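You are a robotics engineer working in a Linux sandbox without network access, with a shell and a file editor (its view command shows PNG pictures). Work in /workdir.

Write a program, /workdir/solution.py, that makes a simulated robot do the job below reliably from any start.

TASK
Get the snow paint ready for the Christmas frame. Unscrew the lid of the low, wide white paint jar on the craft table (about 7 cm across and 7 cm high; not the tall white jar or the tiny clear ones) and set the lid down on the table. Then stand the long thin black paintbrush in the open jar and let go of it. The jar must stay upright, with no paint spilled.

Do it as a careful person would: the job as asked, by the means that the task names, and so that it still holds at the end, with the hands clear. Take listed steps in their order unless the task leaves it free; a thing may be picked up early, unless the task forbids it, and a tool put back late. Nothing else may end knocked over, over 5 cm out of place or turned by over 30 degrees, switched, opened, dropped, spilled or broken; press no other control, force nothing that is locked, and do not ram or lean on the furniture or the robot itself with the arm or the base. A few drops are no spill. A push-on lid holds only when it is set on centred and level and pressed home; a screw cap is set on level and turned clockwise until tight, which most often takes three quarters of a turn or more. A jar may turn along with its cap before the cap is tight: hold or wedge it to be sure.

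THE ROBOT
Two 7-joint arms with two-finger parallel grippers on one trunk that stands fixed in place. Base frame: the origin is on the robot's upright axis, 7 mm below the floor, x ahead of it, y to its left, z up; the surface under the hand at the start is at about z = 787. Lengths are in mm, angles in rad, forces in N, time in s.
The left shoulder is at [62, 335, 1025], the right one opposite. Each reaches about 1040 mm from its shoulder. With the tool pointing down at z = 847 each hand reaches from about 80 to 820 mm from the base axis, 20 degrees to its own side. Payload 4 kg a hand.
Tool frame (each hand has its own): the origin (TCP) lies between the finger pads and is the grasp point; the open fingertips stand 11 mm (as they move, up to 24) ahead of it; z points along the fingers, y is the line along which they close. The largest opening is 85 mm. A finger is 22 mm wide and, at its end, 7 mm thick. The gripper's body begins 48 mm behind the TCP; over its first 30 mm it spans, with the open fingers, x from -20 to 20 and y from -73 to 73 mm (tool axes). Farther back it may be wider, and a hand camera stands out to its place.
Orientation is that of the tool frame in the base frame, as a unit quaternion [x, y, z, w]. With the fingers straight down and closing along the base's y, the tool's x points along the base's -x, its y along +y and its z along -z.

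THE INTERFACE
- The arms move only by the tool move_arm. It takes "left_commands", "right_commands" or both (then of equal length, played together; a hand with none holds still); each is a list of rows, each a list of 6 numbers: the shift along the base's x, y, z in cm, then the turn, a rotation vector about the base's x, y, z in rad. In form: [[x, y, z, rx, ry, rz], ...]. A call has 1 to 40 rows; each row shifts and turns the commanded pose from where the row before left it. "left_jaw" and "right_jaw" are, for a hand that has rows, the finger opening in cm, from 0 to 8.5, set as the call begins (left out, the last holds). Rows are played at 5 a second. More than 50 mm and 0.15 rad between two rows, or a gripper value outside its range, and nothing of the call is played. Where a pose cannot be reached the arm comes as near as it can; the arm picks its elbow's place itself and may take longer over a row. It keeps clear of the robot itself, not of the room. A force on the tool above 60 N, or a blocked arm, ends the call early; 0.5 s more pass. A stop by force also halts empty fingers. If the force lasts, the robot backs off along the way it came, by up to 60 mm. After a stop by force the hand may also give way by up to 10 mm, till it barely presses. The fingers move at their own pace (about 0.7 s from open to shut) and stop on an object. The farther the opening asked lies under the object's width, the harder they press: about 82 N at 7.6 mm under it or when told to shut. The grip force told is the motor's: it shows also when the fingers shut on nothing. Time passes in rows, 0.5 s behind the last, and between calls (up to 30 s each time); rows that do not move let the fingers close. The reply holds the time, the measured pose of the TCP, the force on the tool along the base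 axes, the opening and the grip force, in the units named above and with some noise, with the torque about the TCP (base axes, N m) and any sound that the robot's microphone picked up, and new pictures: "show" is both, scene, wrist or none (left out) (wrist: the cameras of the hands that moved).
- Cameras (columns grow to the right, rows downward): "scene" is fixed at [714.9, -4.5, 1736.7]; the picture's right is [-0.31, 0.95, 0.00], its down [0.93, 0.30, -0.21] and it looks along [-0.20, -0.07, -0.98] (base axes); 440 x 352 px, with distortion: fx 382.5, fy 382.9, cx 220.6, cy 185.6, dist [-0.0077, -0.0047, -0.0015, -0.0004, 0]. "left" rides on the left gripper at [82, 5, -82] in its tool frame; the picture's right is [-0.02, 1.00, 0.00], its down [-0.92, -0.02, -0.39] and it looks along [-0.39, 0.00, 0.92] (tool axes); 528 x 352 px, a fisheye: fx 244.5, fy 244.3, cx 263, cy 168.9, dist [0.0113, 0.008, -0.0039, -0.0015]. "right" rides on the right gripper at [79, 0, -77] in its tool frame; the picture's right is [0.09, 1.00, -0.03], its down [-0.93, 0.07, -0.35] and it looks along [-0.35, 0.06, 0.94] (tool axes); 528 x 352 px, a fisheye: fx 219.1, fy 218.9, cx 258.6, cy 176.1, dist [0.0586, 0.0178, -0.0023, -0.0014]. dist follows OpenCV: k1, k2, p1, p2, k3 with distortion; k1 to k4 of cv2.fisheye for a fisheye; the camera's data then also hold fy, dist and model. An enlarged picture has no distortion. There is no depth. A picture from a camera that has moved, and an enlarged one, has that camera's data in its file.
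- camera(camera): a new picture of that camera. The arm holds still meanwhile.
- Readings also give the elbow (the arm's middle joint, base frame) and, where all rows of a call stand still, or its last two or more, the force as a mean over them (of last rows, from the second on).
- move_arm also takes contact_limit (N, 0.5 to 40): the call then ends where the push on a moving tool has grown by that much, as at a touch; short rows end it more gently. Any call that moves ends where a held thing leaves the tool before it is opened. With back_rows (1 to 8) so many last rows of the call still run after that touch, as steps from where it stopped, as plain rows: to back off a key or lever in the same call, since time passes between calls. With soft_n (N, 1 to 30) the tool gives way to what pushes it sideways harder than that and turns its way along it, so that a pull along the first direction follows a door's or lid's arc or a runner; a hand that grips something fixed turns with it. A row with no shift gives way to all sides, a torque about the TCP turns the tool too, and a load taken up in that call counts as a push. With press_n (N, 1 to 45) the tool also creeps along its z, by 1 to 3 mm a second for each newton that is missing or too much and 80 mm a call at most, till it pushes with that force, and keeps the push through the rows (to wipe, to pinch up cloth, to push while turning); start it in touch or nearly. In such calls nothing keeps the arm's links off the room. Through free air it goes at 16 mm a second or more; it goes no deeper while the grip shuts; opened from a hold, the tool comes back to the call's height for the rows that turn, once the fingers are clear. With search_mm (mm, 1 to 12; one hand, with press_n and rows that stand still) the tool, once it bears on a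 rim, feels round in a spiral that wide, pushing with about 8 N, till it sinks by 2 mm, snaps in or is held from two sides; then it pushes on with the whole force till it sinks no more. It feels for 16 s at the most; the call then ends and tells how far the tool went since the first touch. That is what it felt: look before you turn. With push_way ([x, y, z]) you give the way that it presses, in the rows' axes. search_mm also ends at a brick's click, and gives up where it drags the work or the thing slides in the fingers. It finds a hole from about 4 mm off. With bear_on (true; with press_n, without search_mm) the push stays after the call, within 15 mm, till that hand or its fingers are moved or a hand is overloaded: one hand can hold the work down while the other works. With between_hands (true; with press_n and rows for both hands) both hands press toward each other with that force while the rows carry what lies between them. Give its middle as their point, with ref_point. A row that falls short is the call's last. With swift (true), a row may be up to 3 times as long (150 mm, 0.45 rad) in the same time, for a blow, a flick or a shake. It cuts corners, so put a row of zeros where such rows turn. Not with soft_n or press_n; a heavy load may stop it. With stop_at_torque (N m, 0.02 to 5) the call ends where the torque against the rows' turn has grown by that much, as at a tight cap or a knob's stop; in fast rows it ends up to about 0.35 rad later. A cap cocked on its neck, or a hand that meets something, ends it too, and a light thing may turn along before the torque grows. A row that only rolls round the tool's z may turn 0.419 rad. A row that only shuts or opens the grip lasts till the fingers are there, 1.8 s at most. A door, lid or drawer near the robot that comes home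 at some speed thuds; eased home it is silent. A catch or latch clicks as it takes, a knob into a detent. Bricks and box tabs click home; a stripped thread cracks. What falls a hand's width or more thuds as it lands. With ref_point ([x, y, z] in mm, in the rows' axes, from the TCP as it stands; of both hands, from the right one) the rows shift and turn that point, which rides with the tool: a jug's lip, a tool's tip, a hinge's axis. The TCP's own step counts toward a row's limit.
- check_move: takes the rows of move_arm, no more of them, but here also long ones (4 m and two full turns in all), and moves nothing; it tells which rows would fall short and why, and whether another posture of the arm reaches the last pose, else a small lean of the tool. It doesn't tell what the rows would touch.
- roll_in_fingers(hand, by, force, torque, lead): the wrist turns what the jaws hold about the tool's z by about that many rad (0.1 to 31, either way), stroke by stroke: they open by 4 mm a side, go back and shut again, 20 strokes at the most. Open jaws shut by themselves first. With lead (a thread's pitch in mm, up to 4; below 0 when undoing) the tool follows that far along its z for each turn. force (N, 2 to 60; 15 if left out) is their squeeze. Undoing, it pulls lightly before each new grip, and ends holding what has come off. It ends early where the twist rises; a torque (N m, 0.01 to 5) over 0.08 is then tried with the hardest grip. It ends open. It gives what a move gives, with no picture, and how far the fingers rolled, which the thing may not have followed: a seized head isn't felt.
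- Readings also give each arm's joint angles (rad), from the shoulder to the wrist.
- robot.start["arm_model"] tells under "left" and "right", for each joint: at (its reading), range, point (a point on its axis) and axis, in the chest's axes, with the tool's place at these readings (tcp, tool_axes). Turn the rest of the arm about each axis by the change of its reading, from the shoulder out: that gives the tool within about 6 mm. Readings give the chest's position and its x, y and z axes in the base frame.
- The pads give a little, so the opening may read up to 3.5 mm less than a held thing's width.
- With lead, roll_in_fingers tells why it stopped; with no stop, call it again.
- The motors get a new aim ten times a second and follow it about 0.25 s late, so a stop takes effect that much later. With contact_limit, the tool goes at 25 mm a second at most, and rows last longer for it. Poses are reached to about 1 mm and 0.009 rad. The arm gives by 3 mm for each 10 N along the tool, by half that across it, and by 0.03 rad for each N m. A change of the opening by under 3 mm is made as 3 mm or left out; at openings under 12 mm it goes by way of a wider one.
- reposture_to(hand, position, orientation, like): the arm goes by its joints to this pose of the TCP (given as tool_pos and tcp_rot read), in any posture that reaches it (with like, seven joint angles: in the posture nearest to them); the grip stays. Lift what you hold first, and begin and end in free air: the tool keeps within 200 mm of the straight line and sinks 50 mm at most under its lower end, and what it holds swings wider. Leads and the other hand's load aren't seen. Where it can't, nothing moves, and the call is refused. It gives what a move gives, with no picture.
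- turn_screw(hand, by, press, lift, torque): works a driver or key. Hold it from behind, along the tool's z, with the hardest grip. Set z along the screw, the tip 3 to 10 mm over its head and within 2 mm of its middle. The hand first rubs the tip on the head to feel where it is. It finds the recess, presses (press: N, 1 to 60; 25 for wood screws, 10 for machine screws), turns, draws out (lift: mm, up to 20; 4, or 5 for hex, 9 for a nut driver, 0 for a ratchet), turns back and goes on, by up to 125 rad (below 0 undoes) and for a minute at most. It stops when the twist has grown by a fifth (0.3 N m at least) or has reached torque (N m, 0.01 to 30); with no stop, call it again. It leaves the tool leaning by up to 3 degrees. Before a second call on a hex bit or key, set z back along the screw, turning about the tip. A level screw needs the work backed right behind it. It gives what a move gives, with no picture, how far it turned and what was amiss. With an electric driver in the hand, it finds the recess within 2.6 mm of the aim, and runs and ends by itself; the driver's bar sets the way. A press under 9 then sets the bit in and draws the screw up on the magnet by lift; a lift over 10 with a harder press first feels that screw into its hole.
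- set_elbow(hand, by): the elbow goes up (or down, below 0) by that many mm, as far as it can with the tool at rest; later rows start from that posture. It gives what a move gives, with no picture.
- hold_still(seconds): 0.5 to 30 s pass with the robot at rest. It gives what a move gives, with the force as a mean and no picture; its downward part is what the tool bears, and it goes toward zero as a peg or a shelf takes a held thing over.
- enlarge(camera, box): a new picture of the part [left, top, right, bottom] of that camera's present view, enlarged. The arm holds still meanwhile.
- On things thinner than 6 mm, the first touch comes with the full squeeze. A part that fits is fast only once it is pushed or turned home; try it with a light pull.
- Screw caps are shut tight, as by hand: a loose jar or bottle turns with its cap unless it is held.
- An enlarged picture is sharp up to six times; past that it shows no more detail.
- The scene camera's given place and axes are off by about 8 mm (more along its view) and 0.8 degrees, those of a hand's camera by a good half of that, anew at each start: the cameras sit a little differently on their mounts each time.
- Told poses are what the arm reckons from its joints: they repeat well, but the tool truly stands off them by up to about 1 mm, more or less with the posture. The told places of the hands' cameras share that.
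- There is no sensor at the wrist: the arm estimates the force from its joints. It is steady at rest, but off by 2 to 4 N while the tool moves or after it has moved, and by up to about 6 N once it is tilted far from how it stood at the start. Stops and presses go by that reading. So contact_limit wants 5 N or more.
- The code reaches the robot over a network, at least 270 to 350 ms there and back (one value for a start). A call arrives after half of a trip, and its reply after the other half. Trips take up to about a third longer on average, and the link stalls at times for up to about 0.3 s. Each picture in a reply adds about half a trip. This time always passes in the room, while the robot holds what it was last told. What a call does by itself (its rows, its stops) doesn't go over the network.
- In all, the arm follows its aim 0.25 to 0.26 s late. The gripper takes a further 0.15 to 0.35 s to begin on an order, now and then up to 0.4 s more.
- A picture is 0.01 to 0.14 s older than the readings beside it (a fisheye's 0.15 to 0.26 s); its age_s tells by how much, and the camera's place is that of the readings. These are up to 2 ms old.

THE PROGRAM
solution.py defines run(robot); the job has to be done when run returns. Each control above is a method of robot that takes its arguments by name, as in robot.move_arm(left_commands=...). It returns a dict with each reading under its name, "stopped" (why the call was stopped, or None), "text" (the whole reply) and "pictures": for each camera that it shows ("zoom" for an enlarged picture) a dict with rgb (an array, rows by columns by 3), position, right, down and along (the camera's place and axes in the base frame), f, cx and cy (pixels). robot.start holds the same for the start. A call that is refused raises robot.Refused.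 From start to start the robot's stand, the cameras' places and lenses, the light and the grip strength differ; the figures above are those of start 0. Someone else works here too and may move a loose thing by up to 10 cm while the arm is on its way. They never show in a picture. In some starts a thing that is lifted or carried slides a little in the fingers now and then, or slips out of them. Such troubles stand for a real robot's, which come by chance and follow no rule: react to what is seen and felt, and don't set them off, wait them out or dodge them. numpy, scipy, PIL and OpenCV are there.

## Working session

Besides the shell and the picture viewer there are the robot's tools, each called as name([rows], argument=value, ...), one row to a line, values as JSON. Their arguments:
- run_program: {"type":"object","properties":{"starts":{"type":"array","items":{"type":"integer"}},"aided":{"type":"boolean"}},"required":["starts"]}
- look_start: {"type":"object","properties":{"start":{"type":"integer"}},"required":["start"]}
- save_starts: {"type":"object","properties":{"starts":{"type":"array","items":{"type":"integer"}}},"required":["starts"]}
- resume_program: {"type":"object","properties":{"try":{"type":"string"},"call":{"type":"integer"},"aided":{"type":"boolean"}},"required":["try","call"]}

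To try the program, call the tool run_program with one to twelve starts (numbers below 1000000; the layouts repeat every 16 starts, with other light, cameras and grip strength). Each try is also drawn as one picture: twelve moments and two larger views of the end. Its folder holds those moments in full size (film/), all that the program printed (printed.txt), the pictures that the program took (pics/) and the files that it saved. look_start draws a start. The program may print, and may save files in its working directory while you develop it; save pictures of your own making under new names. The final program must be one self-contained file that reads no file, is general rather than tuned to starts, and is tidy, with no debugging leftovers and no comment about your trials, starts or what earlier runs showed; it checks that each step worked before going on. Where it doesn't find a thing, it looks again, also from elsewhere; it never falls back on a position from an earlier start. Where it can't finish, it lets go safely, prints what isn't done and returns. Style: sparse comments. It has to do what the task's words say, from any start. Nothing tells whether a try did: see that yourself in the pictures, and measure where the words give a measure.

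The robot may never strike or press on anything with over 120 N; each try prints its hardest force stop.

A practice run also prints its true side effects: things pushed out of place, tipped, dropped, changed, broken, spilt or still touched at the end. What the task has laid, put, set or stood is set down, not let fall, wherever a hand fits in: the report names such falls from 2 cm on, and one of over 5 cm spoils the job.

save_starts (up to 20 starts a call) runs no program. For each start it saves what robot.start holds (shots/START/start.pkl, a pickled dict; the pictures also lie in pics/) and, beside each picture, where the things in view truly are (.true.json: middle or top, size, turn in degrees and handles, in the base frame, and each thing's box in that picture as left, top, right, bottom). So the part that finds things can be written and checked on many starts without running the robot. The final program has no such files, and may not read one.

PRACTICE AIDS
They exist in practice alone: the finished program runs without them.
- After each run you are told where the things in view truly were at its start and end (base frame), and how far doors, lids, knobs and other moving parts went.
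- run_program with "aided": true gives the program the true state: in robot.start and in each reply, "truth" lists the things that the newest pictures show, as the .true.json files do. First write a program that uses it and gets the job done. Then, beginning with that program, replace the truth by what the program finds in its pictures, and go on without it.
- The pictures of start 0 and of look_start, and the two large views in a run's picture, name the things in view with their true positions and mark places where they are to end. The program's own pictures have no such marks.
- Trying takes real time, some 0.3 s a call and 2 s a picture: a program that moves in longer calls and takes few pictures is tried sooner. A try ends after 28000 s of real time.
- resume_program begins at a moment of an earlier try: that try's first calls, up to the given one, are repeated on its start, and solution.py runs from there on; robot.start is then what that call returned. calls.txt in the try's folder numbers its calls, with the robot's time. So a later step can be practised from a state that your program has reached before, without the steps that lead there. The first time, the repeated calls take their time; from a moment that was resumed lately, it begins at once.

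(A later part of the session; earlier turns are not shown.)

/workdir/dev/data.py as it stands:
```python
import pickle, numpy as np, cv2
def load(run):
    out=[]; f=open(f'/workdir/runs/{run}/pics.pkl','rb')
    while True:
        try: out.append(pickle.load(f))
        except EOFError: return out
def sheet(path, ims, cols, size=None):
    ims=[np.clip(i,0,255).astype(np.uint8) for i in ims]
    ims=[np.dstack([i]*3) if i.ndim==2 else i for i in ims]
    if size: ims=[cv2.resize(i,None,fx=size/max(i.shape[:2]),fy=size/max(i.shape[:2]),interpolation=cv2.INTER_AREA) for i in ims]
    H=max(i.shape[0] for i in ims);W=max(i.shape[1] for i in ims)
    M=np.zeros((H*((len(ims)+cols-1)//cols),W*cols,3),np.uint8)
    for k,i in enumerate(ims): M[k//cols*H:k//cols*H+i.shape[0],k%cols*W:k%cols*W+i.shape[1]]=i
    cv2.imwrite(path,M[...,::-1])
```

```bash
cd /workdir && grep -E '#|STOP|TRUTH' runs/014_start20/trace.txt | sed 's/array//g; s/np.float64//g' | cut -c1-230
```

```text
      TRUTH snow paint jar [613.0, -130.0, 817.0] -94.0 0 [789.0, 846.0]
      TRUTH fine paintbrush [803.0, 41.0, 792.0] 22.0 9 [788.0, 796.0]
      TRUTH snow paint jar lid [613.0, -130.0, 847.0] -94.0 0 [839.0, 855.0]
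   # search Round(foot=([ 611.74, -131.7 ,  787.32]), scale=1.0055903745208934, score=0.9376955) Round(foot=([ 611.74, -131.7 ,  787.32]), scale=1.0055903745208934, score=0.9376955)
   # table 789.7231871689476 1063
   # jar Round(foot=([ 611.21, -130.15,  789.86]), scale=0.9992675671818569, score=0.975144)
   # jar Round(foot=([ 611.43, -130.19,  789.38]), scale=1.0008571309983076, score=0.9964931)
   # jar Round(foot=([ 611.44, -130.18,  789.41]), scale=1.0010819333989678, score=0.9722222)
      TRUTH snow paint jar [612.0, -132.0, 817.0] -95.0 0 [789.0, 846.0]
      TRUTH snow paint jar lid [612.0, -132.0, 847.0] -95.0 0 [839.0, 855.0]
      TRUTH snow paint jar lid [612.0, -131.0, 848.0] -15.0 0 [840.0, 856.0]
      TRUTH snow paint jar [613.0, -130.0, 817.0] -95.0 0 [789.0, 846.0]
      TRUTH snow paint jar lid [613.0, -130.0, 849.0] 66.0 0 [841.0, 857.0]
      TRUTH snow paint jar [612.0, -132.0, 817.0] -95.0 0 [789.0, 846.0]
      TRUTH snow paint jar lid [612.0, -132.0, 849.0] 66.0 0 [841.0, 857.0]
      TRUTH snow paint jar lid [613.0, -131.0, 850.0] 146.0 0 [842.0, 858.0]
      TRUTH snow paint jar lid [613.0, -131.0, 851.0] -133.0 0 [843.0, 859.0]
      TRUTH snow paint jar [613.0, -132.0, 821.0] -95.0 0 [792.0, 850.0]
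      TRUTH snow paint jar lid [613.0, -131.0, 854.0] -133.0 0 [846.0, 863.0]
   # pull 0.3000000000000682
      TRUTH snow paint jar [613.0, -130.0, 817.0] -95.0 0 [789.0, 846.0]
      TRUTH snow paint jar lid [613.0, -130.0, 851.0] -133.0 0 [843.0, 859.0]
      TRUTH snow paint jar [612.0, -132.0, 817.0] -95.0 0 [789.0, 846.0]
      TRUTH snow paint jar lid [612.0, -132.0, 851.0] -133.0 0 [843.0, 859.0]
      TRUTH snow paint jar lid [613.0, -131.0, 851.0] -53.0 1 [843.0, 860.0]
      TRUTH snow paint jar lid [613.0, -131.0, 858.0] -53.0 1 [850.0, 867.0]
   # pull 6.899999999999977
      TRUTH snow paint jar lid [613.0, -130.0, 870.0] -53.0 1 [861.0, 878.0]
      TRUTH snow paint jar lid [575.0, -18.0, 871.0] -58.0 0 [862.0, 879.0]
      TRUTH snow paint jar lid [574.0, -17.0, 814.0] -58.0 0 [806.0, 822.0]
47 move_arm t=107.7 R [573.3,-16.0,810.8] F[0.5,-0.7,1.3] Mz0.02 o64.7 g70.6 q[0.4,1.0,-0.4,1.2,0.4,1.1,-1.0] STOP stopped in row 13 (right hand): the force on the tool changed by as much as was asked; the commanded pose now 
      TRUTH snow paint jar lid [575.0, -16.0, 797.0] -58.0 0 [789.0, 805.0]
   # lid True [572.5  -16.59 789.72] Round(foot=([572.68, -17.17, 789.61]), scale=0.9946937203588936, score=0.94962853)
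   # brush scene Brush(tip=([884.1 ,  75.88, 792.72]), way=([0.92, 0.38, 0.  ]), score=0.24742965) Brush(tip=([885.69,  75.95, 792.72]), way=([0.93, 0.38, 0.  ]), score=0.5776953)
      TRUTH snow flake jar [1023.0, 166.0, 809.0] -91.0 0 [789.0, 829.0]
   # over brush Brush(tip=([883.37,  75.01, 792.72]), way=([0.93, 0.38, 0.  ]), score=0.31908345)
   # over brush Brush(tip=([883.65,  75.66, 792.72]), way=([0.93, 0.38, 0.  ]), score=0.20478082)
68 move_arm t=134.6 R [779.0,33.3,813.5] F[-0.2,0.2,0.9] Mz0.06 o23.7 g0.0 q[0.4,1.0,-0.1,1.2,0.9,0.2,-0.9] STOP stopped in row 7 (right hand): the force on the tool changed by as much as was asked; the commanded pose now l
      TRUTH fine paintbrush [803.0, 42.0, 883.0] 21.0 13 [879.0, 887.0]
      TRUTH fine paintbrush [527.0, -171.0, 944.0] 26.0 52 [872.0, 1017.0]
      TRUTH paper leaf [815.0, 391.0, 789.0] -130.0 0 [789.0, 790.0]
      TRUTH paper leaf [785.0, 355.0, 789.0] 100.0 0 [789.0, 789.0]
      TRUTH paper leaf [815.0, 391.0, 789.0] -130.0 0 [789.0, 790.0]
      TRUTH paper leaf [785.0, 355.0, 789.0] 100.0 0 [789.0, 789.0]
      TRUTH paper leaf [815.0, 391.0, 789.0] -130.0 0 [789.0, 790.0]
      TRUTH paper leaf [811.0, 418.0, 789.0] -36.0 0 [789.0, 790.0]
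   # jar Round(foot=([ 611.21, -132.56,  789.53]), scale=1.00083104782748, score=0.88689804)
   # held Brush(tip=([ 575.49, -146.95,  874.18]), way=([ 0.55,  0.27, -0.79]), score=0.30039564) Brush(tip=([68.94,  0.  , 94.51]), way=([0.73, 0.  , 0.69]), score=0.30039564)
      TRUTH fine paintbrush [546.0, -164.0, 923.0] 26.0 51 [851.0, 994.0]
   # jar Round(foot=([ 611.26, -132.43,  789.69]), scale=1.0000965173550669, score=0.9479318)
   # held Brush(tip=([ 596.6 , -139.72,  854.43]), way=([ 0.57,  0.27, -0.78]), score=0.2848197) Brush(tip=([68.86,  0.  , 93.14]), way=([0.73, 0.  , 0.68]), score=0.2848197)
      TRUTH fine paintbrush [582.0, -147.0, 862.0] 26.0 51 [791.0, 933.0]
      TRUTH fine paintbrush [583.0, -147.0, 860.0] 26.0 49 [791.0, 930.0]
   # jar Round(foot=([ 610.98, -132.71,  789.52]), scale=1.0015736941577325, score=0.92621976)
   # stands 1.0366144
```

View /workdir/runs/014_start20/film.png

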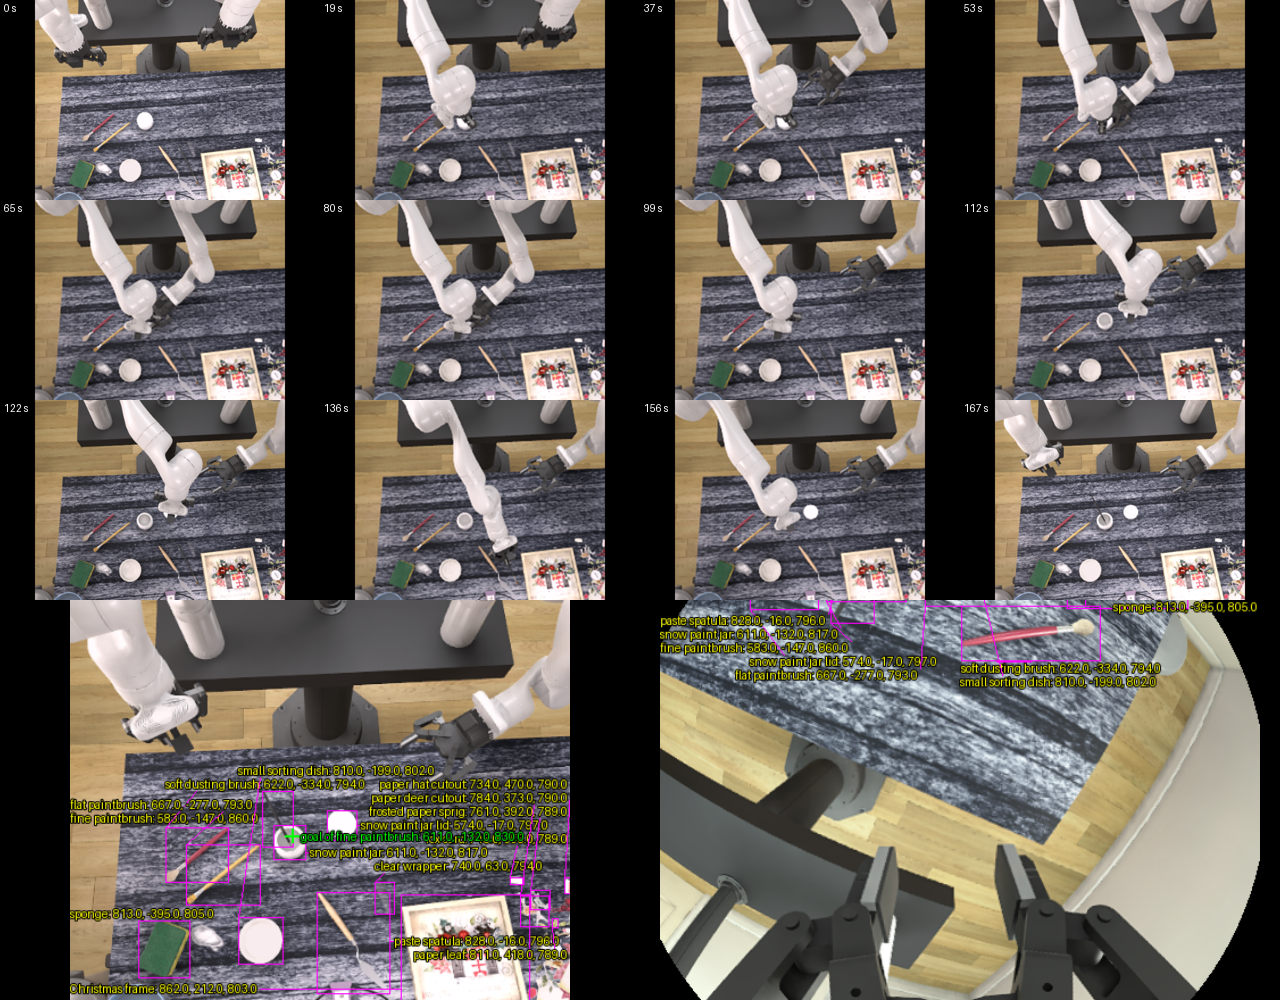

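run_program(starts=[21,22,23,24,25,26,27,28,29,30,31,32])

```text
start 21: the program ran to its end; ended at 177 s after 97 calls; force stops 0; side effects: none; picture: runs/015_start21/film.png
truly, at the start (base frame, mm): snow paint jar middle [577.0, -66.0, 806.0], turned -89.0 degrees; fine paintbrush middle [774.0, 149.0, 781.0], turned 24.0 degrees; snow paint jar lid middle [577.0, -66.0, 836.0], turned -89.0 degrees; soft dusting brush middle [616.0, -233.0, 783.0], turned -75.0 degrees; flat paintbrush middle [683.0, -212.0, 782.0], turned -88.0 degrees; clear wrapper middle [710.0, 169.0, 783.0], its own corners [[676.0, 172.0, 778.0], [684.0, 148.0, 778.0], [742.0, 172.0, 778.0], [738.0, 187.0, 778.0]], 72% lying open
truly, at the end (base frame, mm): snow paint jar middle [577.0, -66.0, 806.0], turned -88.0 degrees; fine paintbrush middle [549.0, -81.0, 850.0], turned 25.0 degrees; clear wrapper middle [710.0, 169.0, 783.0], its own corners [[676.0, 172.0, 778.0], [684.0, 148.0, 778.0], [742.0, 172.0, 778.0], [738.0, 187.0, 778.0]], 73% lying open; soft dusting brush middle [616.0, -233.0, 783.0], turned -75.0 degrees; snow paint jar lid middle [464.0, -108.0, 786.0], turned -45.0 degrees; paste spatula middle [800.0, 92.0, 785.0], turned -146.0 degrees; flat paintbrush middle [683.0, -212.0, 782.0], turned -88.0 degrees; fox card middle [680.0, 496.0, 778.0], turned 172.0 degrees; Christmas frame middle [828.0, 321.0, 792.0], turned -85.0 degrees; sponge middle [784.0, -331.0, 794.0]; frosted paper sprig middle [721.0, 498.0, 778.0], turned 46.0 degrees; paper deer cutout middle [745.0, 480.0, 779.0], turned 24.0 degrees
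Done: the lid lies on the table and the brush stands in the jar.

start 22: the program ran to its end; ended at 168 s after 97 calls; force stops 0; side effects: none; picture: runs/015_start22/film.png
truly, at the start (base frame, mm): snow paint jar middle [582.0, -87.0, 808.0], turned -102.0 degrees; fine paintbrush middle [750.0, 157.0, 783.0], turned 29.0 degrees; snow paint jar lid middle [582.0, -87.0, 838.0], turned -102.0 degrees; soft dusting brush middle [678.0, -261.0, 785.0], turned -71.0 degrees; flat paintbrush middle [694.0, -165.0, 784.0], turned -71.0 degrees; clear wrapper middle [685.0, 172.0, 785.0], its own corners [[651.0, 172.0, 780.0], [661.0, 149.0, 780.0], [717.0, 178.0, 780.0], [711.0, 192.0, 780.0]], 72% lying open; sponge middle [820.0, -274.0, 796.0]; small sorting dish middle [778.0, -42.0, 793.0], turned -131.0 degrees; paste spatula middle [781.0, 104.0, 787.0], turned -141.0 degrees
truly, at the end (base frame, mm): snow paint jar middle [581.0, -88.0, 808.0], turned -102.0 degrees; fine paintbrush middle [552.0, -102.0, 851.0], turned 24.0 degrees; clear wrapper middle [685.0, 172.0, 785.0], its own corners [[651.0, 172.0, 780.0], [661.0, 149.0, 780.0], [717.0, 178.0, 780.0], [711.0, 193.0, 780.0]], 73% lying open; snow paint jar lid middle [474.0, -139.0, 788.0], turned -62.0 degrees; paste spatula middle [781.0, 104.0, 787.0], turned -141.0 degrees; soft dusting brush middle [678.0, -261.0, 785.0], turned -71.0 degrees; flat paintbrush middle [694.0, -165.0, 784.0], turned -71.0 degrees; Christmas frame middle [789.0, 334.0, 794.0], turned -80.0 degrees; fox card middle [612.0, 528.0, 780.0], turned -79.0 degrees; paper deer cutout middle [692.0, 485.0, 781.0], turned 29.0 degrees; frosted paper sprig middle [667.0, 501.0, 780.0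], turned 51.0 degrees; small sorting dish middle [778.0, -42.0, 793.0], turned -131.0 degrees; paper leaf middle [721.0, 506.0, 780.0], turned -123.0 degrees; paper hat cutout middle [631.0, 575.0, 781.0], turned 107.0 degrees; sponge middle [820.0, -274.0, 796.0]
Done: the lid lies on the table and the brush stands in the jar.

start 23: the program ran to its end; ended at 184 s after 104 calls; force stops 0; side effects: none; picture: runs/015_start23/film.png
truly, at the start (base frame, mm): snow paint jar middle [574.0, -53.0, 815.0], turned -81.0 degrees; fine paintbrush middle [762.0, 177.0, 790.0], turned 25.0 degrees; snow paint jar lid middle [574.0, -53.0, 845.0], turned -81.0 degrees; soft dusting brush middle [644.0, -252.0, 792.0], turned -89.0 degrees; flat paintbrush middle [675.0, -146.0, 792.0], turned -74.0 degrees; clear wrapper middle [698.0, 196.0, 792.0], its own corners [[664.0, 198.0, 787.0], [672.0, 175.0, 787.0], [731.0, 200.0, 787.0], [726.0, 214.0, 788.0]], 72% lying open
truly, at the end (base frame, mm): snow paint jar middle [573.0, -54.0, 815.0], turned -81.0 degrees; fine paintbrush middle [545.0, -69.0, 859.0], turned 25.0 degrees; clear wrapper middle [698.0, 196.0, 792.0], its own corners [[664.0, 198.0, 787.0], [672.0, 175.0, 787.0], [730.0, 200.0, 787.0], [726.0, 215.0, 788.0]], 72% lying open; snow paint jar lid middle [466.0, -108.0, 795.0], turned -38.0 degrees; soft dusting brush middle [644.0, -252.0, 792.0], turned -89.0 degrees; paste spatula middle [790.0, 121.0, 794.0], turned -145.0 degrees; flat paintbrush middle [675.0, -146.0, 792.0], turned -74.0 degrees; Christmas frame middle [812.0, 351.0, 801.0], turned -84.0 degrees; sponge middle [785.0, -273.0, 803.0]; small sorting dish middle [762.0, -24.0, 800.0], turned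 -129.0 degrees; fox card middle [673.0, 547.0, 788.0], turned -35.0 degrees; paper deer cutout middle [726.0, 508.0, 788.0], turned 26.0 degrees; frosted paper sprig middle [702.0, 525.0, 787.0], turned 48.0 degrees
Done: the lid lies on the table and the brush stands in the jar.

start 24: the program ran to its end; ended at 174 s after 97 calls; force stops 0; side effects: none; picture: runs/015_start24/film.png
truly, at the start (base frame, mm): snow paint jar middle [640.0, -113.0, 814.0], turned -80.0 degrees; fine paintbrush middle [824.0, 65.0, 788.0], turned 22.0 degrees; snow paint jar lid middle [640.0, -113.0, 843.0], turned -80.0 degrees; soft dusting brush middle [650.0, -295.0, 791.0], turned -101.0 degrees; flat paintbrush middle [742.0, -248.0, 790.0], turned -75.0 degrees
truly, at the end (base frame, mm): snow paint jar middle [639.0, -114.0, 814.0], turned -79.0 degrees; fine paintbrush middle [610.0, -131.0, 857.0], turned 29.0 degrees; snow paint jar lid middle [527.0, -154.0, 793.0], turned -38.0 degrees; clear wrapper middle [761.0, 87.0, 790.0], its own corners [[727.0, 92.0, 785.0], [734.0, 67.0, 785.0], [794.0, 90.0, 785.0], [790.0, 104.0, 786.0]], 73% lying open; soft dusting brush middle [650.0, -295.0, 791.0], turned -101.0 degrees; paste spatula middle [849.0, 8.0, 792.0], turned -147.0 degrees; fox card middle [728.0, 418.0, 786.0], turned -56.0 degrees; flat paintbrush middle [742.0, -248.0, 790.0], turned -75.0 degrees; Christmas frame middle [884.0, 236.0, 800.0], turned -87.0 degrees; frosted paper sprig middle [783.0, 416.0, 785.0], turned 45.0 degrees; small sorting dish middle [803.0, -110.0, 798.0], turned -134.0 degrees; paper deer cutout middle [805.0, 397.0, 786.0], turned 23.0 degrees; paper hat cutout middle [756.0, 493.0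, 786.0], turned 101.0 degrees
Done: the lid lies on the table and the brush stands in the jar.

start 25: the program ran to its end; ended at 176 s after 97 calls; force stops 0; side effects: none; picture: runs/015_start25/film.png
truly, at the start (base frame, mm): snow paint jar middle [640.0, -107.0, 800.0], turned -77.0 degrees; fine paintbrush middle [793.0, 138.0, 775.0], turned 29.0 degrees; snow paint jar lid middle [640.0, -107.0, 830.0], turned -77.0 degrees; soft dusting brush middle [715.0, -279.0, 777.0], turned -77.0 degrees; clear wrapper middle [727.0, 153.0, 777.0], its own corners [[693.0, 153.0, 772.0], [703.0, 130.0, 772.0], [759.0, 159.0, 772.0], [754.0, 173.0, 772.0]], 72% lying open; flat paintbrush middle [752.0, -227.0, 776.0], turned -75.0 degrees; paste spatula middle [823.0, 84.0, 779.0], turned -141.0 degrees
truly, at the end (base frame, mm): snow paint jar middle [640.0, -108.0, 800.0], turned -77.0 degrees; fine paintbrush middle [612.0, -124.0, 843.0], turned 29.0 degrees; clear wrapper middle [727.0, 153.0, 777.0], its own corners [[693.0, 153.0, 772.0], [703.0, 130.0, 772.0], [759.0, 159.0, 772.0], [754.0, 174.0, 772.0]], 72% lying open; snow paint jar lid middle [526.0, -146.0, 779.0], turned -37.0 degrees; paste spatula middle [823.0, 84.0, 779.0], turned -141.0 degrees; fox card middle [643.0, 421.0, 772.0], turned -78.0 degrees; soft dusting brush middle [715.0, -279.0, 777.0], turned -77.0 degrees; Christmas frame middle [832.0, 315.0, 786.0], turned -80.0 degrees; flat paintbrush middle [752.0, -227.0, 776.0], turned -75.0 degrees; paper deer cutout middle [735.0, 466.0, 772.0], turned 29.0 degrees; frosted paper sprig middle [711.0, 482.0, 772.0], turned 51.0 degrees; small sorting dish middle [848.0, -75.0, 785.0], turned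 -113.0 degrees
Done: the lid lies on the table and the brush stands in the jar.

start 26: the program ran to its end; ended at 174 s after 97 calls; force stops 0; side effects: none; picture: runs/015_start26/film.png
truly, at the start (base frame, mm): snow paint jar middle [660.0, -124.0, 799.0], turned -94.0 degrees; fine paintbrush middle [852.0, 82.0, 773.0], turned 18.0 degrees; snow paint jar lid middle [660.0, -124.0, 829.0], turned -94.0 degrees; soft dusting brush middle [676.0, -314.0, 776.0], turned -71.0 degrees; flat paintbrush middle [771.0, -211.0, 775.0], turned -144.0 degrees; sponge middle [776.0, -378.0, 786.0]; clear wrapper middle [790.0, 108.0, 776.0], its own corners [[756.0, 115.0, 770.0], [762.0, 90.0, 770.0], [823.0, 108.0, 770.0], [820.0, 123.0, 771.0]], 72% lying open
truly, at the end (base frame, mm): snow paint jar middle [660.0, -125.0, 799.0], turned -95.0 degrees; fine paintbrush middle [632.0, -142.0, 842.0], turned 28.0 degrees; snow paint jar lid middle [577.0, -36.0, 778.0], turned -54.0 degrees; clear wrapper middle [790.0, 108.0, 776.0], its own corners [[756.0, 115.0, 770.0], [762.0, 90.0, 770.0], [823.0, 108.0, 770.0], [820.0, 123.0, 771.0]], 73% lying open; soft dusting brush middle [676.0, -314.0, 776.0], turned -71.0 degrees; paste spatula middle [872.0, 23.0, 777.0], turned -151.0 degrees; small sorting dish middle [801.0, -104.0, 783.0], turned -109.0 degrees; sponge middle [776.0, -378.0, 786.0]; flat paintbrush middle [771.0, -211.0, 775.0], turned -144.0 degrees; Christmas frame middle [922.0, 248.0, 785.0], turned -91.0 degrees
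Done: the lid lies on the table and the brush stands in the jar.

start 27: the program ran to its end; ended at 182 s after 97 calls; force stops 0; side effects: none; picture: runs/015_start27/film.png
truly, at the start (base frame, mm): snow paint jar middle [585.0, -64.0, 809.0], turned -90.0 degrees; fine paintbrush middle [752.0, 160.0, 784.0], turned 26.0 degrees; snow paint jar lid middle [585.0, -64.0, 839.0], turned -90.0 degrees; soft dusting brush middle [611.0, -225.0, 786.0], turned -55.0 degrees; flat paintbrush middle [665.0, -216.0, 785.0], turned -58.0 degrees; clear wrapper middle [688.0, 178.0, 786.0], its own corners [[654.0, 181.0, 781.0], [662.0, 157.0, 781.0], [720.0, 183.0, 781.0], [715.0, 197.0, 781.0]], 72% lying open; small sorting dish middle [750.0, -98.0, 794.0], turned -125.0 degrees; paste spatula middle [780.0, 105.0, 788.0], turned -144.0 degrees
truly, at the end (base frame, mm): snow paint jar middle [586.0, -64.0, 809.0], turned -88.0 degrees; fine paintbrush middle [558.0, -81.0, 853.0], turned 26.0 degrees; clear wrapper middle [688.0, 178.0, 786.0], its own corners [[654.0, 181.0, 781.0], [662.0, 157.0, 781.0], [720.0, 183.0, 781.0], [715.0, 197.0, 781.0]], 72% lying open; snow paint jar lid middle [474.0, -119.0, 789.0], turned -47.0 degrees; soft dusting brush middle [611.0, -225.0, 786.0], turned -55.0 degrees; paste spatula middle [780.0, 105.0, 788.0], turned -144.0 degrees; flat paintbrush middle [665.0, -216.0, 785.0], turned -58.0 degrees; fox card middle [633.0, 476.0, 782.0], turned -69.0 degrees; Christmas frame middle [800.0, 335.0, 795.0], turned -83.0 degrees; sponge middle [796.0, -308.0, 797.0]; small sorting dish middle [750.0, -98.0, 794.0], turned -125.0 degrees
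Done: the lid lies on the table and the brush stands in the jar.

start 28: the program ran to its end; ended at 174 s after 97 calls; force stops 0; side effects: none; picture: runs/015_start28/film.png
truly, at the start (base frame, mm): snow paint jar middle [613.0, -146.0, 800.0], turned -111.0 degrees; fine paintbrush middle [803.0, 17.0, 775.0], turned 18.0 degrees; snow paint jar lid middle [613.0, -146.0, 830.0], turned -111.0 degrees; soft dusting brush middle [665.0, -386.0, 777.0], turned -89.0 degrees; flat paintbrush middle [716.0, -286.0, 776.0], turned -55.0 degrees; small sorting dish middle [722.0, -167.0, 784.0], turned -67.0 degrees
truly, at the end (base frame, mm): snow paint jar middle [611.0, -148.0, 800.0], turned -110.0 degrees; fine paintbrush middle [582.0, -161.0, 844.0], turned 26.0 degrees; snow paint jar lid middle [496.0, -175.0, 780.0], turned -68.0 degrees; clear wrapper middle [741.0, 43.0, 777.0], its own corners [[708.0, 50.0, 772.0], [713.0, 25.0, 772.0], [774.0, 43.0, 772.0], [771.0, 58.0, 772.0]], 73% lying open; soft dusting brush middle [665.0, -386.0, 777.0], turned -89.0 degrees; paste spatula middle [823.0, -42.0, 779.0], turned -151.0 degrees; flat paintbrush middle [716.0, -286.0, 776.0], turned -55.0 degrees; fox card middle [718.0, 381.0, 773.0], turned -7.0 degrees; small sorting dish middle [722.0, -167.0, 784.0], turned -67.0 degrees; Christmas frame middle [873.0, 183.0, 786.0], turned -91.0 degrees; frosted paper sprig middle [785.0, 369.0, 772.0], turned 41.0 degrees; paper deer cutout middle [807.0, 349.0, 773.0], turned 19.0 degrees; paper hat cutout middle [764.0, 449.0, 773.0], turned 97.0 degrees; sponge middle [782.0, -479.0, 788.0]; paper leaf middle [839.0, 365.0, 773.0], turned -134.0 degrees
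Done: the lid lies on the table and the brush stands in the jar.

start 29: the program ran to its end; ended at 173 s after 97 calls; force stops 0; side effects: none; picture: runs/015_start29/film.png
truly, at the start (base frame, mm): snow paint jar middle [562.0, -90.0, 814.0], turned -87.0 degrees; fine paintbrush middle [764.0, 95.0, 789.0], turned 21.0 degrees; snow paint jar lid middle [562.0, -90.0, 844.0], turned -87.0 degrees; clear wrapper middle [701.0, 118.0, 791.0], its own corners [[667.0, 123.0, 786.0], [674.0, 99.0, 786.0], [734.0, 120.0, 786.0], [730.0, 135.0, 787.0]], 72% lying open; soft dusting brush middle [605.0, -251.0, 791.0], turned -104.0 degrees; paste spatula middle [787.0, 37.0, 793.0], turned -148.0 degrees; fox card middle [673.0, 379.0, 787.0], turned -90.0 degrees
truly, at the end (base frame, mm): snow paint jar middle [562.0, -91.0, 814.0], turned -88.0 degrees; fine paintbrush middle [531.0, -104.0, 858.0], turned 23.0 degrees; clear wrapper middle [701.0, 118.0, 791.0], its own corners [[667.0, 123.0, 786.0], [674.0, 99.0, 786.0], [734.0, 120.0, 786.0], [730.0, 135.0, 787.0]], 73% lying open; snow paint jar lid middle [455.0, -143.0, 794.0], turned -45.0 degrees; soft dusting brush middle [605.0, -251.0, 791.0], turned -104.0 degrees; fox card middle [673.0, 379.0, 787.0], turned -90.0 degrees; flat paintbrush middle [686.0, -209.0, 791.0], turned -81.0 degrees; paste spatula middle [787.0, 37.0, 793.0], turned -148.0 degrees; sponge middle [729.0, -373.0, 802.0]; Christmas frame middle [826.0, 265.0, 800.0], turned -88.0 degrees; frosted paper sprig middle [728.0, 447.0, 786.0], turned 44.0 degrees; paper deer cutout middle [751.0, 427.0, 787.0], turned 22.0 degrees
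Done: the lid lies on the table and the brush stands in the jar.

start 30: the program ran to its end; ended at 275 s after 175 calls; force stops 0; side effects: none; picture: runs/015_start30/film.png
truly, at the start (base frame, mm): snow paint jar middle [621.0, -170.0, 804.0], turned -88.0 degrees; fine paintbrush middle [803.0, 22.0, 779.0], turned 19.0 degrees; snow paint jar lid middle [621.0, -170.0, 834.0], turned -88.0 degrees; soft dusting brush middle [624.0, -372.0, 781.0], turned -88.0 degrees; flat paintbrush middle [714.0, -349.0, 780.0], turned -97.0 degrees; clear wrapper middle [741.0, 47.0, 781.0], its own corners [[707.0, 53.0, 776.0], [713.0, 29.0, 776.0], [774.0, 48.0, 776.0], [770.0, 63.0, 776.0]], 72% lying open; small sorting dish middle [821.0, -237.0, 788.0], turned -79.0 degrees; sponge middle [788.0, -458.0, 792.0]
truly, at the end (base frame, mm): snow paint jar middle [620.0, -171.0, 804.0], turned -88.0 degrees; fine paintbrush middle [591.0, -185.0, 848.0], turned 26.0 degrees; snow paint jar lid middle [510.0, -219.0, 784.0], turned -48.0 degrees; clear wrapper middle [741.0, 47.0, 781.0], its own corners [[707.0, 53.0, 776.0], [713.0, 29.0, 776.0], [774.0, 48.0, 776.0], [770.0, 63.0, 776.0]], 73% lying open; soft dusting brush middle [624.0, -372.0, 781.0], turned -88.0 degrees; paste spatula middle [824.0, -36.0, 783.0], turned -150.0 degrees; flat paintbrush middle [714.0, -349.0, 780.0], turned -97.0 degrees; Christmas frame middle [871.0, 189.0, 790.0], turned -90.0 degrees; fox card middle [736.0, 403.0, 776.0], turned 102.0 degrees; frosted paper sprig middle [779.0, 374.0, 776.0], turned 42.0 degrees; paper deer cutout middle [801.0, 354.0, 777.0], turned 20.0 degrees; sponge middle [788.0, -458.0, 792.0]
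Done: the lid lies on the table and the brush stands in the jar.

start 31: the program ran to its end; ended at 169 s after 97 calls; force stops 0; side effects: none; picture: runs/015_start31/film.png
truly, at the start (base frame, mm): snow paint jar middle [598.0, -105.0, 814.0], turned -111.0 degrees; fine paintbrush middle [778.0, 113.0, 789.0], turned 21.0 degrees; soft dusting brush middle [589.0, -228.0, 791.0], turned -127.0 degrees; snow paint jar lid middle [598.0, -105.0, 844.0], turned -111.0 degrees; flat paintbrush middle [676.0, -234.0, 790.0], turned -84.0 degrees; sponge middle [773.0, -334.0, 802.0]
truly, at the end (base frame, mm): snow paint jar middle [597.0, -107.0, 814.0], turned -112.0 degrees; fine paintbrush middle [567.0, -122.0, 858.0], turned 26.0 degrees; snow paint jar lid middle [528.0, -8.0, 793.0], turned -63.0 degrees; clear wrapper middle [716.0, 136.0, 791.0], its own corners [[682.0, 141.0, 786.0], [688.0, 117.0, 786.0], [748.0, 138.0, 786.0], [745.0, 153.0, 786.0]], 73% lying open; soft dusting brush middle [589.0, -228.0, 791.0], turned -127.0 degrees; paste spatula middle [802.0, 56.0, 793.0], turned -149.0 degrees; flat paintbrush middle [676.0, -234.0, 790.0], turned -84.0 degrees; Christmas frame middle [841.0, 283.0, 800.0], turned -88.0 degrees; sponge middle [773.0, -334.0, 802.0]; paper deer cutout middle [766.0, 446.0, 786.0], turned 21.0 degrees; frosted paper sprig middle [743.0, 465.0, 786.0], turned 44.0 degrees; fox card middle [729.0, 485.0, 786.0], turned 127.0 degrees; small sorting dish middle [798.0, -88.0, 798.0], turned -122.0 degrees
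Done: the lid lies on the table and the brush stands in the jar.

start 32: the program ran to its end; ended at 174 s after 97 calls; force stops 0; side effects: none; picture: runs/015_start32/film.png
truly, at the start (base frame, mm): snow paint jar middle [584.0, -137.0, 816.0], turned -105.0 degrees; fine paintbrush middle [786.0, 32.0, 791.0], turned 17.0 degrees; snow paint jar lid middle [584.0, -137.0, 846.0], turned -105.0 degrees; clear wrapper middle [725.0, 59.0, 793.0], its own corners [[691.0, 67.0, 788.0], [696.0, 42.0, 788.0], [757.0, 59.0, 788.0], [755.0, 74.0, 788.0]], 72% lying open; soft dusting brush middle [599.0, -310.0, 793.0], turned -94.0 degrees; paste spatula middle [805.0, -27.0, 795.0], turned -152.0 degrees; flat paintbrush middle [672.0, -322.0, 792.0], turned -87.0 degrees; small sorting dish middle [715.0, -163.0, 800.0], turned -78.0 degrees
truly, at the end (base frame, mm): snow paint jar middle [583.0, -138.0, 816.0], turned -106.0 degrees; fine paintbrush middle [553.0, -151.0, 859.0], turned 22.0 degrees; snow paint jar lid middle [469.0, -178.0, 795.0], turned -65.0 degrees; clear wrapper middle [725.0, 59.0, 793.0], its own corners [[691.0, 67.0, 788.0], [696.0, 42.0, 788.0], [757.0, 59.0, 788.0], [755.0, 74.0, 788.0]], 72% lying open; soft dusting brush middle [599.0, -310.0, 793.0], turned -94.0 degrees; flat paintbrush middle [672.0, -322.0, 792.0], turned -87.0 degrees; paste spatula middle [805.0, -27.0, 795.0], turned -152.0 degrees; small sorting dish middle [715.0, -163.0, 800.0], turned -78.0 degrees; sponge middle [761.0, -401.0, 804.0]; Christmas frame middle [859.0, 197.0, 802.0], turned -92.0 degrees
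Done: the lid lies on the table and the brush stands in the jar.
```

```bash
cd /workdir && cat > dev/tr.sh <<'EOF'
#!/bin/bash
grep -E "${2:-#|STOP|REFUSED}" /workdir/runs/$1/trace.txt | sed -E 's/array//g; s/np.float(64|32)//g; s/([0-9]\.[0-9]{2})[0-9]+/\1/g; s/ +/ /g; s/Round\(foot=|Brush\(tip=|[()]//g; s/the force on the tool changed by as much as was asked.*/touch/' | cut -c1-250
EOF
chmod +x dev/tr.sh; dev/tr.sh 015_start23; echo; dev/tr.sh 015_start30; grep -h STOP runs/015_*/trace.txt | sed 's/.*STOP//; s/row [0-9]*//' | cut -c1-90 | sort | uniq -c
```

```text
 # search [570.69, -52.9 , 793.12], scale=1.00, score=0.96 [570.69, -52.9 , 793.12], scale=1.00, score=0.96
 # table 788.43 979
 # jar [572.4 , -53.38, 788.59], scale=0.99, score=0.99
 # jar [572.35, -53.25, 788.62], scale=0.99, score=0.96
 # jar [572.52, -53.42, 789.12], scale=0.99, score=0.97
 # pull -0.30
 # pull 7.0
47 move_arm t=110.7 R [466.1,-108.0,810.5] F[1.4,-1.8,1.7] Mz0.19 o64.7 g44.9 q[0.3,0.7,-0.4,1.8,0.3,0.7,-1.2] STOP stopped in row 12 right hand: touch
 # lid True [ 465.77 -108.21 788.43] [ 464.77, -109.53, 788.44], scale=0.98, score=0.90
 # brush scene [840.69, 213.14, 791.43], way=[0.9 , 0.43, 0. ], score=0.24 [842.77, 213.43, 791.43], way=[0.91, 0.42, 0. ], score=0.54
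 # over brush [841.44, 213.92, 791.43], way=[0.91, 0.42, 0. ], score=0.34
 # over brush [842.31, 214.42, 791.43], way=[0.91, 0.43, 0. ], score=0.20
68 move_arm t=141.5 R [740.5,166.6,812.3] F[1.1,-2.5,0.1] Mz0.39 o24.4 g0.1 q[0.6,1.1,-0.2,1.0,0.9,0.4,-1.0] STOP stopped in row 8 right hand: touch
 # jar [572.97, -55.85, 788.52], scale=0.99, score=0.64
 # search [573.62, -54.96, 791.26], scale=0.99, score=0.79 [573.02, -54.7 , 789.14], scale=0.99, score=0.82
 # held [531.59, -71.61, 874.56], way=[ 0.55, 0.27, -0.79], score=0.29 [66.63, 0. , 94.01], way=[0.73, 0. , 0.69], score=0.29
 # jar [573.16, -55.91, 788.41], scale=0.99, score=0.82
 # held [559.26, -61.64, 852.74], way=[ 0.57, 0.27, -0.78], score=0.22 [67.34, 0. , 93.99], way=[0.73, 0. , 0.69], score=0.22
 # jar [573.46, -55.77, 788.53], scale=0.99, score=0.92
 # stands 0.98

 # search [ 619.35, -171.33, 776.8 ], scale=1.01, score=0.89 [ 619.35, -171.33, 776.8 ], scale=1.01, score=0.89
 # table 776.30 999
 # jar [ 618.59, -170.26, 776.09], scale=1.00, score=0.96
 # jar [ 618.86, -170.35, 776.31], scale=1.00, score=0.95
 # jar [ 618.87, -170.37, 776.38], scale=1.00, score=0.93
 # pull -0.10
 # pull 7.79
47 move_arm t=106.9 R [509.4,-219.1,797.3] F[0.6,0.9,1.3] Mz-0.16 o64.4 g48.5 q[-0.1,0.7,-0.5,1.8,0.5,0.8,-0.9] STOP stopped in row 12 right hand: touch
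 # lid True [ 509.14 -219.92 776.3 ] [ 508.12, -220.52, 775.84], scale=0.99, score=0.91
 # brush scene [884.52, 50.36, 779.3 ], way=[0.94, 0.33, 0. ], score=0.28 [886.24, 50.01, 779.3 ], way=[0.95, 0.32, 0. ], score=0.59
 # over brush [885.14, 51.69, 779.3 ], way=[0.94, 0.33, 0. ], score=0.37
 # over brush [885.45, 52.33, 779.3 ], way=[0.94, 0.33, 0. ], score=0.23
68 move_arm t=134.6 R [778.6,15.7,801.2] F[3.2,0.3,-0.6] Mz0.02 o23.7 g0.0 q[0.4,1.0,-0.1,1.3,1.1,0.2,-1.2] STOP stopped in row 8 right hand: touch
71 move_arm t=139.4 R [778.5,14.7,891.6] F[2.1,1.7,-2.8] Mz-0.16 o0.0 g39.7 q[0.3,0.9,-0.4,1.2,1.0,0.4,-0.9] STOP stopped in row 6 right hand: the held thing left the tool; the commanded pose is now the measured one
 # jar [ 619.36, -172.24, 776.32], scale=1.00, score=0.42
 # search [ 618.99, -170.93, 779.81], scale=0.99, score=0.85 [ 618.99, -170.93, 779.81], scale=0.99, score=0.85
 # stands 0.13
 # brush left [882.27, 50.58, 779.3 ], way=[0.95, 0.31, 0. ], score=0.07 [881.36, 51.77, 779.3 ], way=[0.95, 0.31, 0. ], score=0.52
 # over brush [880.63, 50.87, 779.3 ], way=[0.94, 0.33, 0. ], score=0.35
 # over brush [881.41, 51.67, 779.3 ], way=[0.94, 0.33, 0. ], score=0.23
96 move_arm t=180.1 R [774.8,14.8,801.3] F[2.9,1.5,0.3] Mz-0.19 o24.4 g0.0 q[0.4,1.0,-0.1,1.3,1.1,0.2,-1.2] STOP stopped in row 8 right hand: touch
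99 move_arm t=184.8 R [775.4,14.3,891.0] F[2.5,1.5,-1.2] Mz-0.09 o0.0 g34.6 q[0.3,0.9,-0.4,1.3,1.0,0.4,-0.9] STOP stopped in row 6 right hand: the held thing left the tool; the commanded pose is now the measured one
 # jar [ 618.72, -171.88, 776.37], scale=1.00, score=0.42
 # search [ 510.23, -218.98, 772.95], scale=0.92, score=0.55 [ 510.61, -218.67, 771.74], scale=0.88, score=0.34
 # search [ 817.29, -235.87, 782.93], scale=1.05, score=0.30 [ 818.03, -236.49, 782.15], scale=1.12, score=0.18
 # search [ 768.49, -279.67, 770.53], scale=0.94, score=0.28 [ 766.7 , -285.03, 769.65], scale=0.90, score=0.22
 # search [ 618.5 , -171.58, 778.68], scale=1.00, score=0.91 [ 618.5 , -171.58, 778.68], scale=1.00, score=0.91
 # stands 0.12
 # brush scene [876.01, 45.65, 779.3 ], way=[0.94, 0.33, 0. ], score=0.31 [878.07, 45.8 , 779.3 ], way=[0.94, 0.33, 0. ], score=0.58
 # over brush [876.56, 47.1 , 779.3 ], way=[0.94, 0.34, 0. ], score=0.32
 # over brush [877.8 , 48.07, 779.3 ], way=[0.94, 0.34, 0. ], score=0.24
146 move_arm t=241.6 R [771.5,10.0,801.1] F[1.4,1.2,-1.1] Mz0.04 o24.1 g0.0 q[0.5,1.0,0.0,1.3,0.9,0.1,-1.0] STOP stopped in row 8 right hand: touch
 # jar [ 619.4 , -172.2 , 776.29], scale=1.00, score=0.75
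 # held [ 580.27, -188.54, 865.35], way=[ 0.55, 0.27, -0.79], score=0.33 [67.14, -0. , 93.14], way=[ 0.73, -0. , 0.69], score=0.33
 # jar [ 619.43, -172.05, 776.08], scale=1.00, score=0.90
 # held [ 605.79, -179.7 , 841. ], way=[ 0.57, 0.28, -0.78], score=0.36 [66.86, -0. , 93.43], way=[ 0.73, -0. , 0.69], score=0.36
 # jar [ 618.89, -172.33, 776.23], scale=1.00, score=0.87
 # stands 1.04
     26  stopped in  (right hand): the force on the tool changed by as much as was asked; the comm
      2  stopped in  (right hand): the held thing left the tool; the commanded pose is now the mea
```

View /workdir/runs/015_start30/film.png

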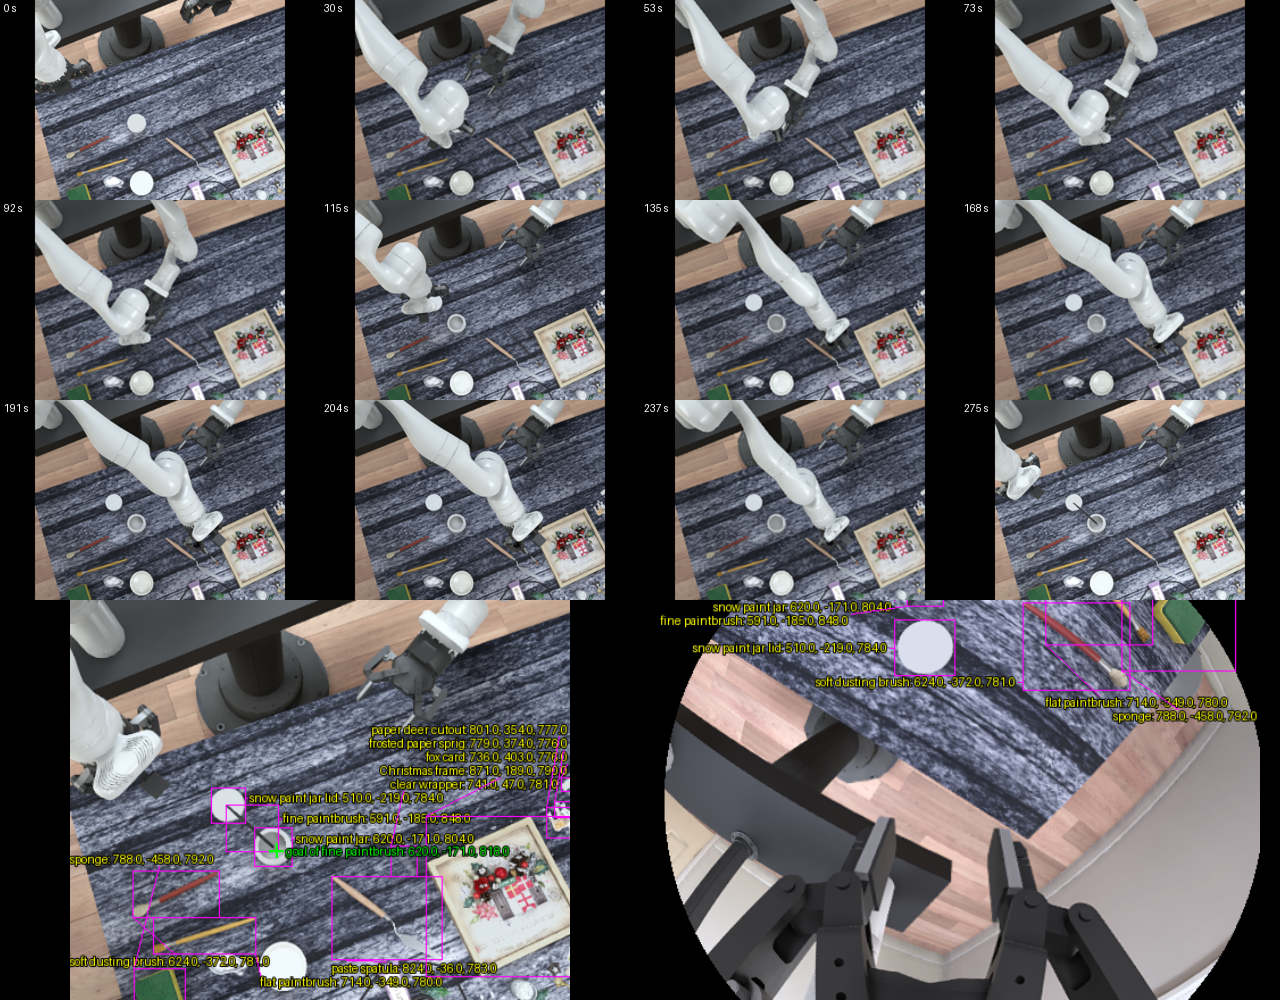

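```bash
cd /workdir && for s in 21 22 23 24 25 26 27 28 29 30 31 32; do grep -E '^(68|69|71|72) ' runs/015_start$s/trace.txt | awk '{printf "%s %s %s %s | ", $5,$6,$8,$9}'; echo; done; grep -E '^(14[6-9]|150) ' runs/015_start30/trace.txt | cut -c1-120; cd dev; python3 - <<'EOF'
from data import *
ims=[]
for s in (21,23,26,30):
    L=load(f'015_start{s}')
    e=[e for e in L if e['cam']=='left' and 'model' not in e['pic'] and 2<e['state']['right_opening']<9]
    ims.append(e[1]['pic']['rgb'])
sheet('/workdir/v/a.png',ims,4,400)
EOF
```

```text
[752.2,139.9,803.0] F[0.4,-0.1,1.9] o24.0 g0.1 | [752.5,139.6,803.2] F[0.3,-0.1,1.8] o6.4 g75.1 | [751.5,138.9,892.6] F[-0.5,0.5,-0.9] o6.4 g76.1 | [493.0,-107.7,967.3] F[2.0,2.9,0.4] o6.4 g75.7 | 
[727.7,147.8,805.1] F[0.4,0.8,1.0] o24.4 g0.4 | [727.9,147.6,805.2] F[1.0,0.7,0.1] o6.5 g56.1 | [727.9,147.7,894.9] F[1.9,-0.3,-1.5] o6.5 g57.2 | [496.6,-126.8,969.4] F[0.5,-0.5,-1.4] o6.5 g56.2 | 
[740.5,166.6,812.3] F[1.1,-2.5,0.1] o24.4 g0.1 | [740.4,165.7,812.4] F[1.4,-2.4,-0.5] o6.5 g46.8 | [740.7,165.9,902.6] F[2.0,-2.9,-1.6] o6.5 g46.6 | [485.4,-94.1,977.7] F[1.4,-2.1,0.1] o6.5 g46.9 | 
[804.3,57.6,810.5] F[-0.1,0.9,-0.7] o24.0 g0.1 | [804.5,56.4,810.4] F[-0.1,0.4,-2.2] o6.5 g52.6 | [805.0,56.8,897.9] F[-0.3,0.5,-1.6] o6.5 g52.6 | [557.5,-158.9,973.2] F[-0.1,1.9,1.1] o6.5 g52.7 | 
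[771.4,127.9,796.5] F[-0.2,0.4,1.8] o23.9 g0.0 | [771.7,127.5,796.7] F[0.2,-1.0,0.4] o6.3 g61.2 | [771.4,126.4,886.4] F[-1.2,0.4,-1.4] o6.3 g61.6 | [558.5,-152.1,960.1] F[-0.5,1.4,0.7] o6.3 g61.5 | 
[827.7,75.2,794.8] F[-1.4,1.3,1.2] o23.6 g0.0 | [827.7,75.3,795.0] F[-0.7,1.5,1.0] o6.5 g76.7 | [827.4,74.7,884.7] F[0.2,1.4,-0.1] o6.5 g76.5 | [579.0,-171.6,958.7] F[0.0,0.6,0.1] o6.5 g76.0 | 
[729.7,149.7,806.9] F[0.8,0.0,2.4] o24.1 g0.1 | [729.5,149.2,807.1] F[1.1,0.1,2.2] o6.4 g72.0 | [729.2,148.3,898.0] F[0.2,0.8,0.5] o6.4 g72.7 | [499.4,-104.8,971.5] F[0.6,1.0,-0.4] o6.4 g72.3 | 
[778.5,9.5,797.5] F[-0.6,0.7,1.2] o24.0 g0.2 | [778.5,9.6,797.7] F[0.1,0.6,0.1] o6.4 g69.5 | [778.2,9.9,888.3] F[-1.0,-0.9,-0.3] o6.4 g69.3 | [528.9,-185.6,960.9] F[1.5,1.4,0.2] o6.4 g69.8 | 
[740.2,87.8,811.1] F[0.1,-0.4,-1.1] o24.5 g0.3 | [740.1,87.1,811.2] F[-0.1,-0.6,-0.6] o6.5 g83.7 | [740.5,86.9,901.9] F[2.7,1.7,-3.1] o6.5 g82.6 | [473.7,-126.5,975.2] F[-0.6,-0.1,-1.6] o6.5 g83.3 | 
[778.6,15.7,801.2] F[3.2,0.3,-0.6] o23.7 g0.0 | [778.6,15.7,801.4] F[3.7,-0.1,-2.3] o6.3 g47.4 | [778.5,14.7,891.6] F[2.1,1.7,-2.8] o0.0 g39.7 | [778.5,14.7,891.5] F[2.0,1.9,-2.8] o14.1 g0.0 | 
[753.8,105.1,808.7] F[0.3,-1.9,-0.6] o24.0 g0.0 | [753.8,105.2,808.9] F[0.0,-1.2,-1.3] o6.5 g49.5 | [753.9,104.4,899.5] F[0.1,-0.5,-2.8] o6.5 g49.8 | [510.6,-145.1,973.8] F[2.3,1.0,-1.7] o6.5 g49.4 | 
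[763.9,25.6,813.1] F[1.6,-3.5,3.3] o24.0 g0.0 | [764.0,25.6,813.3] F[1.8,-3.3,2.7] o6.4 g49.7 | [763.8,24.5,901.6] F[3.0,-2.3,-0.7] o6.4 g49.9 | [496.7,-173.3,977.9] F[2.4,-2.8,-1.4] o6.4 g49.7 | 
146 move_arm t=241.6 R [771.5,10.0,801.1] F[1.4,1.2,-1.1] Mz0.04 o24.1 g0.0 q[0.5,1.0,0.0,1.3,0.9,0.1,-1.0] STOP stopped
147 move_arm t=243.2 R [771.5,9.9,801.2] F[2.2,1.5,0.2] Mz0.01 o6.3 g47.7 q[0.5,1.0,0.0,1.3,0.9,0.1,-1.0]
148 move_arm t=244.2 L [487.9,98.2,899.2] F[2.3,-2.0,-3.1] Mz-0.05 o85.1 g0.0 q[0.1,1.0,0.4,2.3,1.2,-1.7,0.0]
149 move_arm t=246.6 R [772.2,10.3,891.1] F[3.1,0.5,-3.0] Mz-0.07 o6.3 g47.5 q[0.4,0.9,-0.2,1.3,0.8,0.3,-0.8]
150 move_arm t=250.9 R [533.4,-212.0,967.5] F[1.6,0.5,0.2] Mz-0.12 o6.3 g47.3 q[-0.1,0.7,-0.7,1.3,0.4,1.5,-0.1]
```

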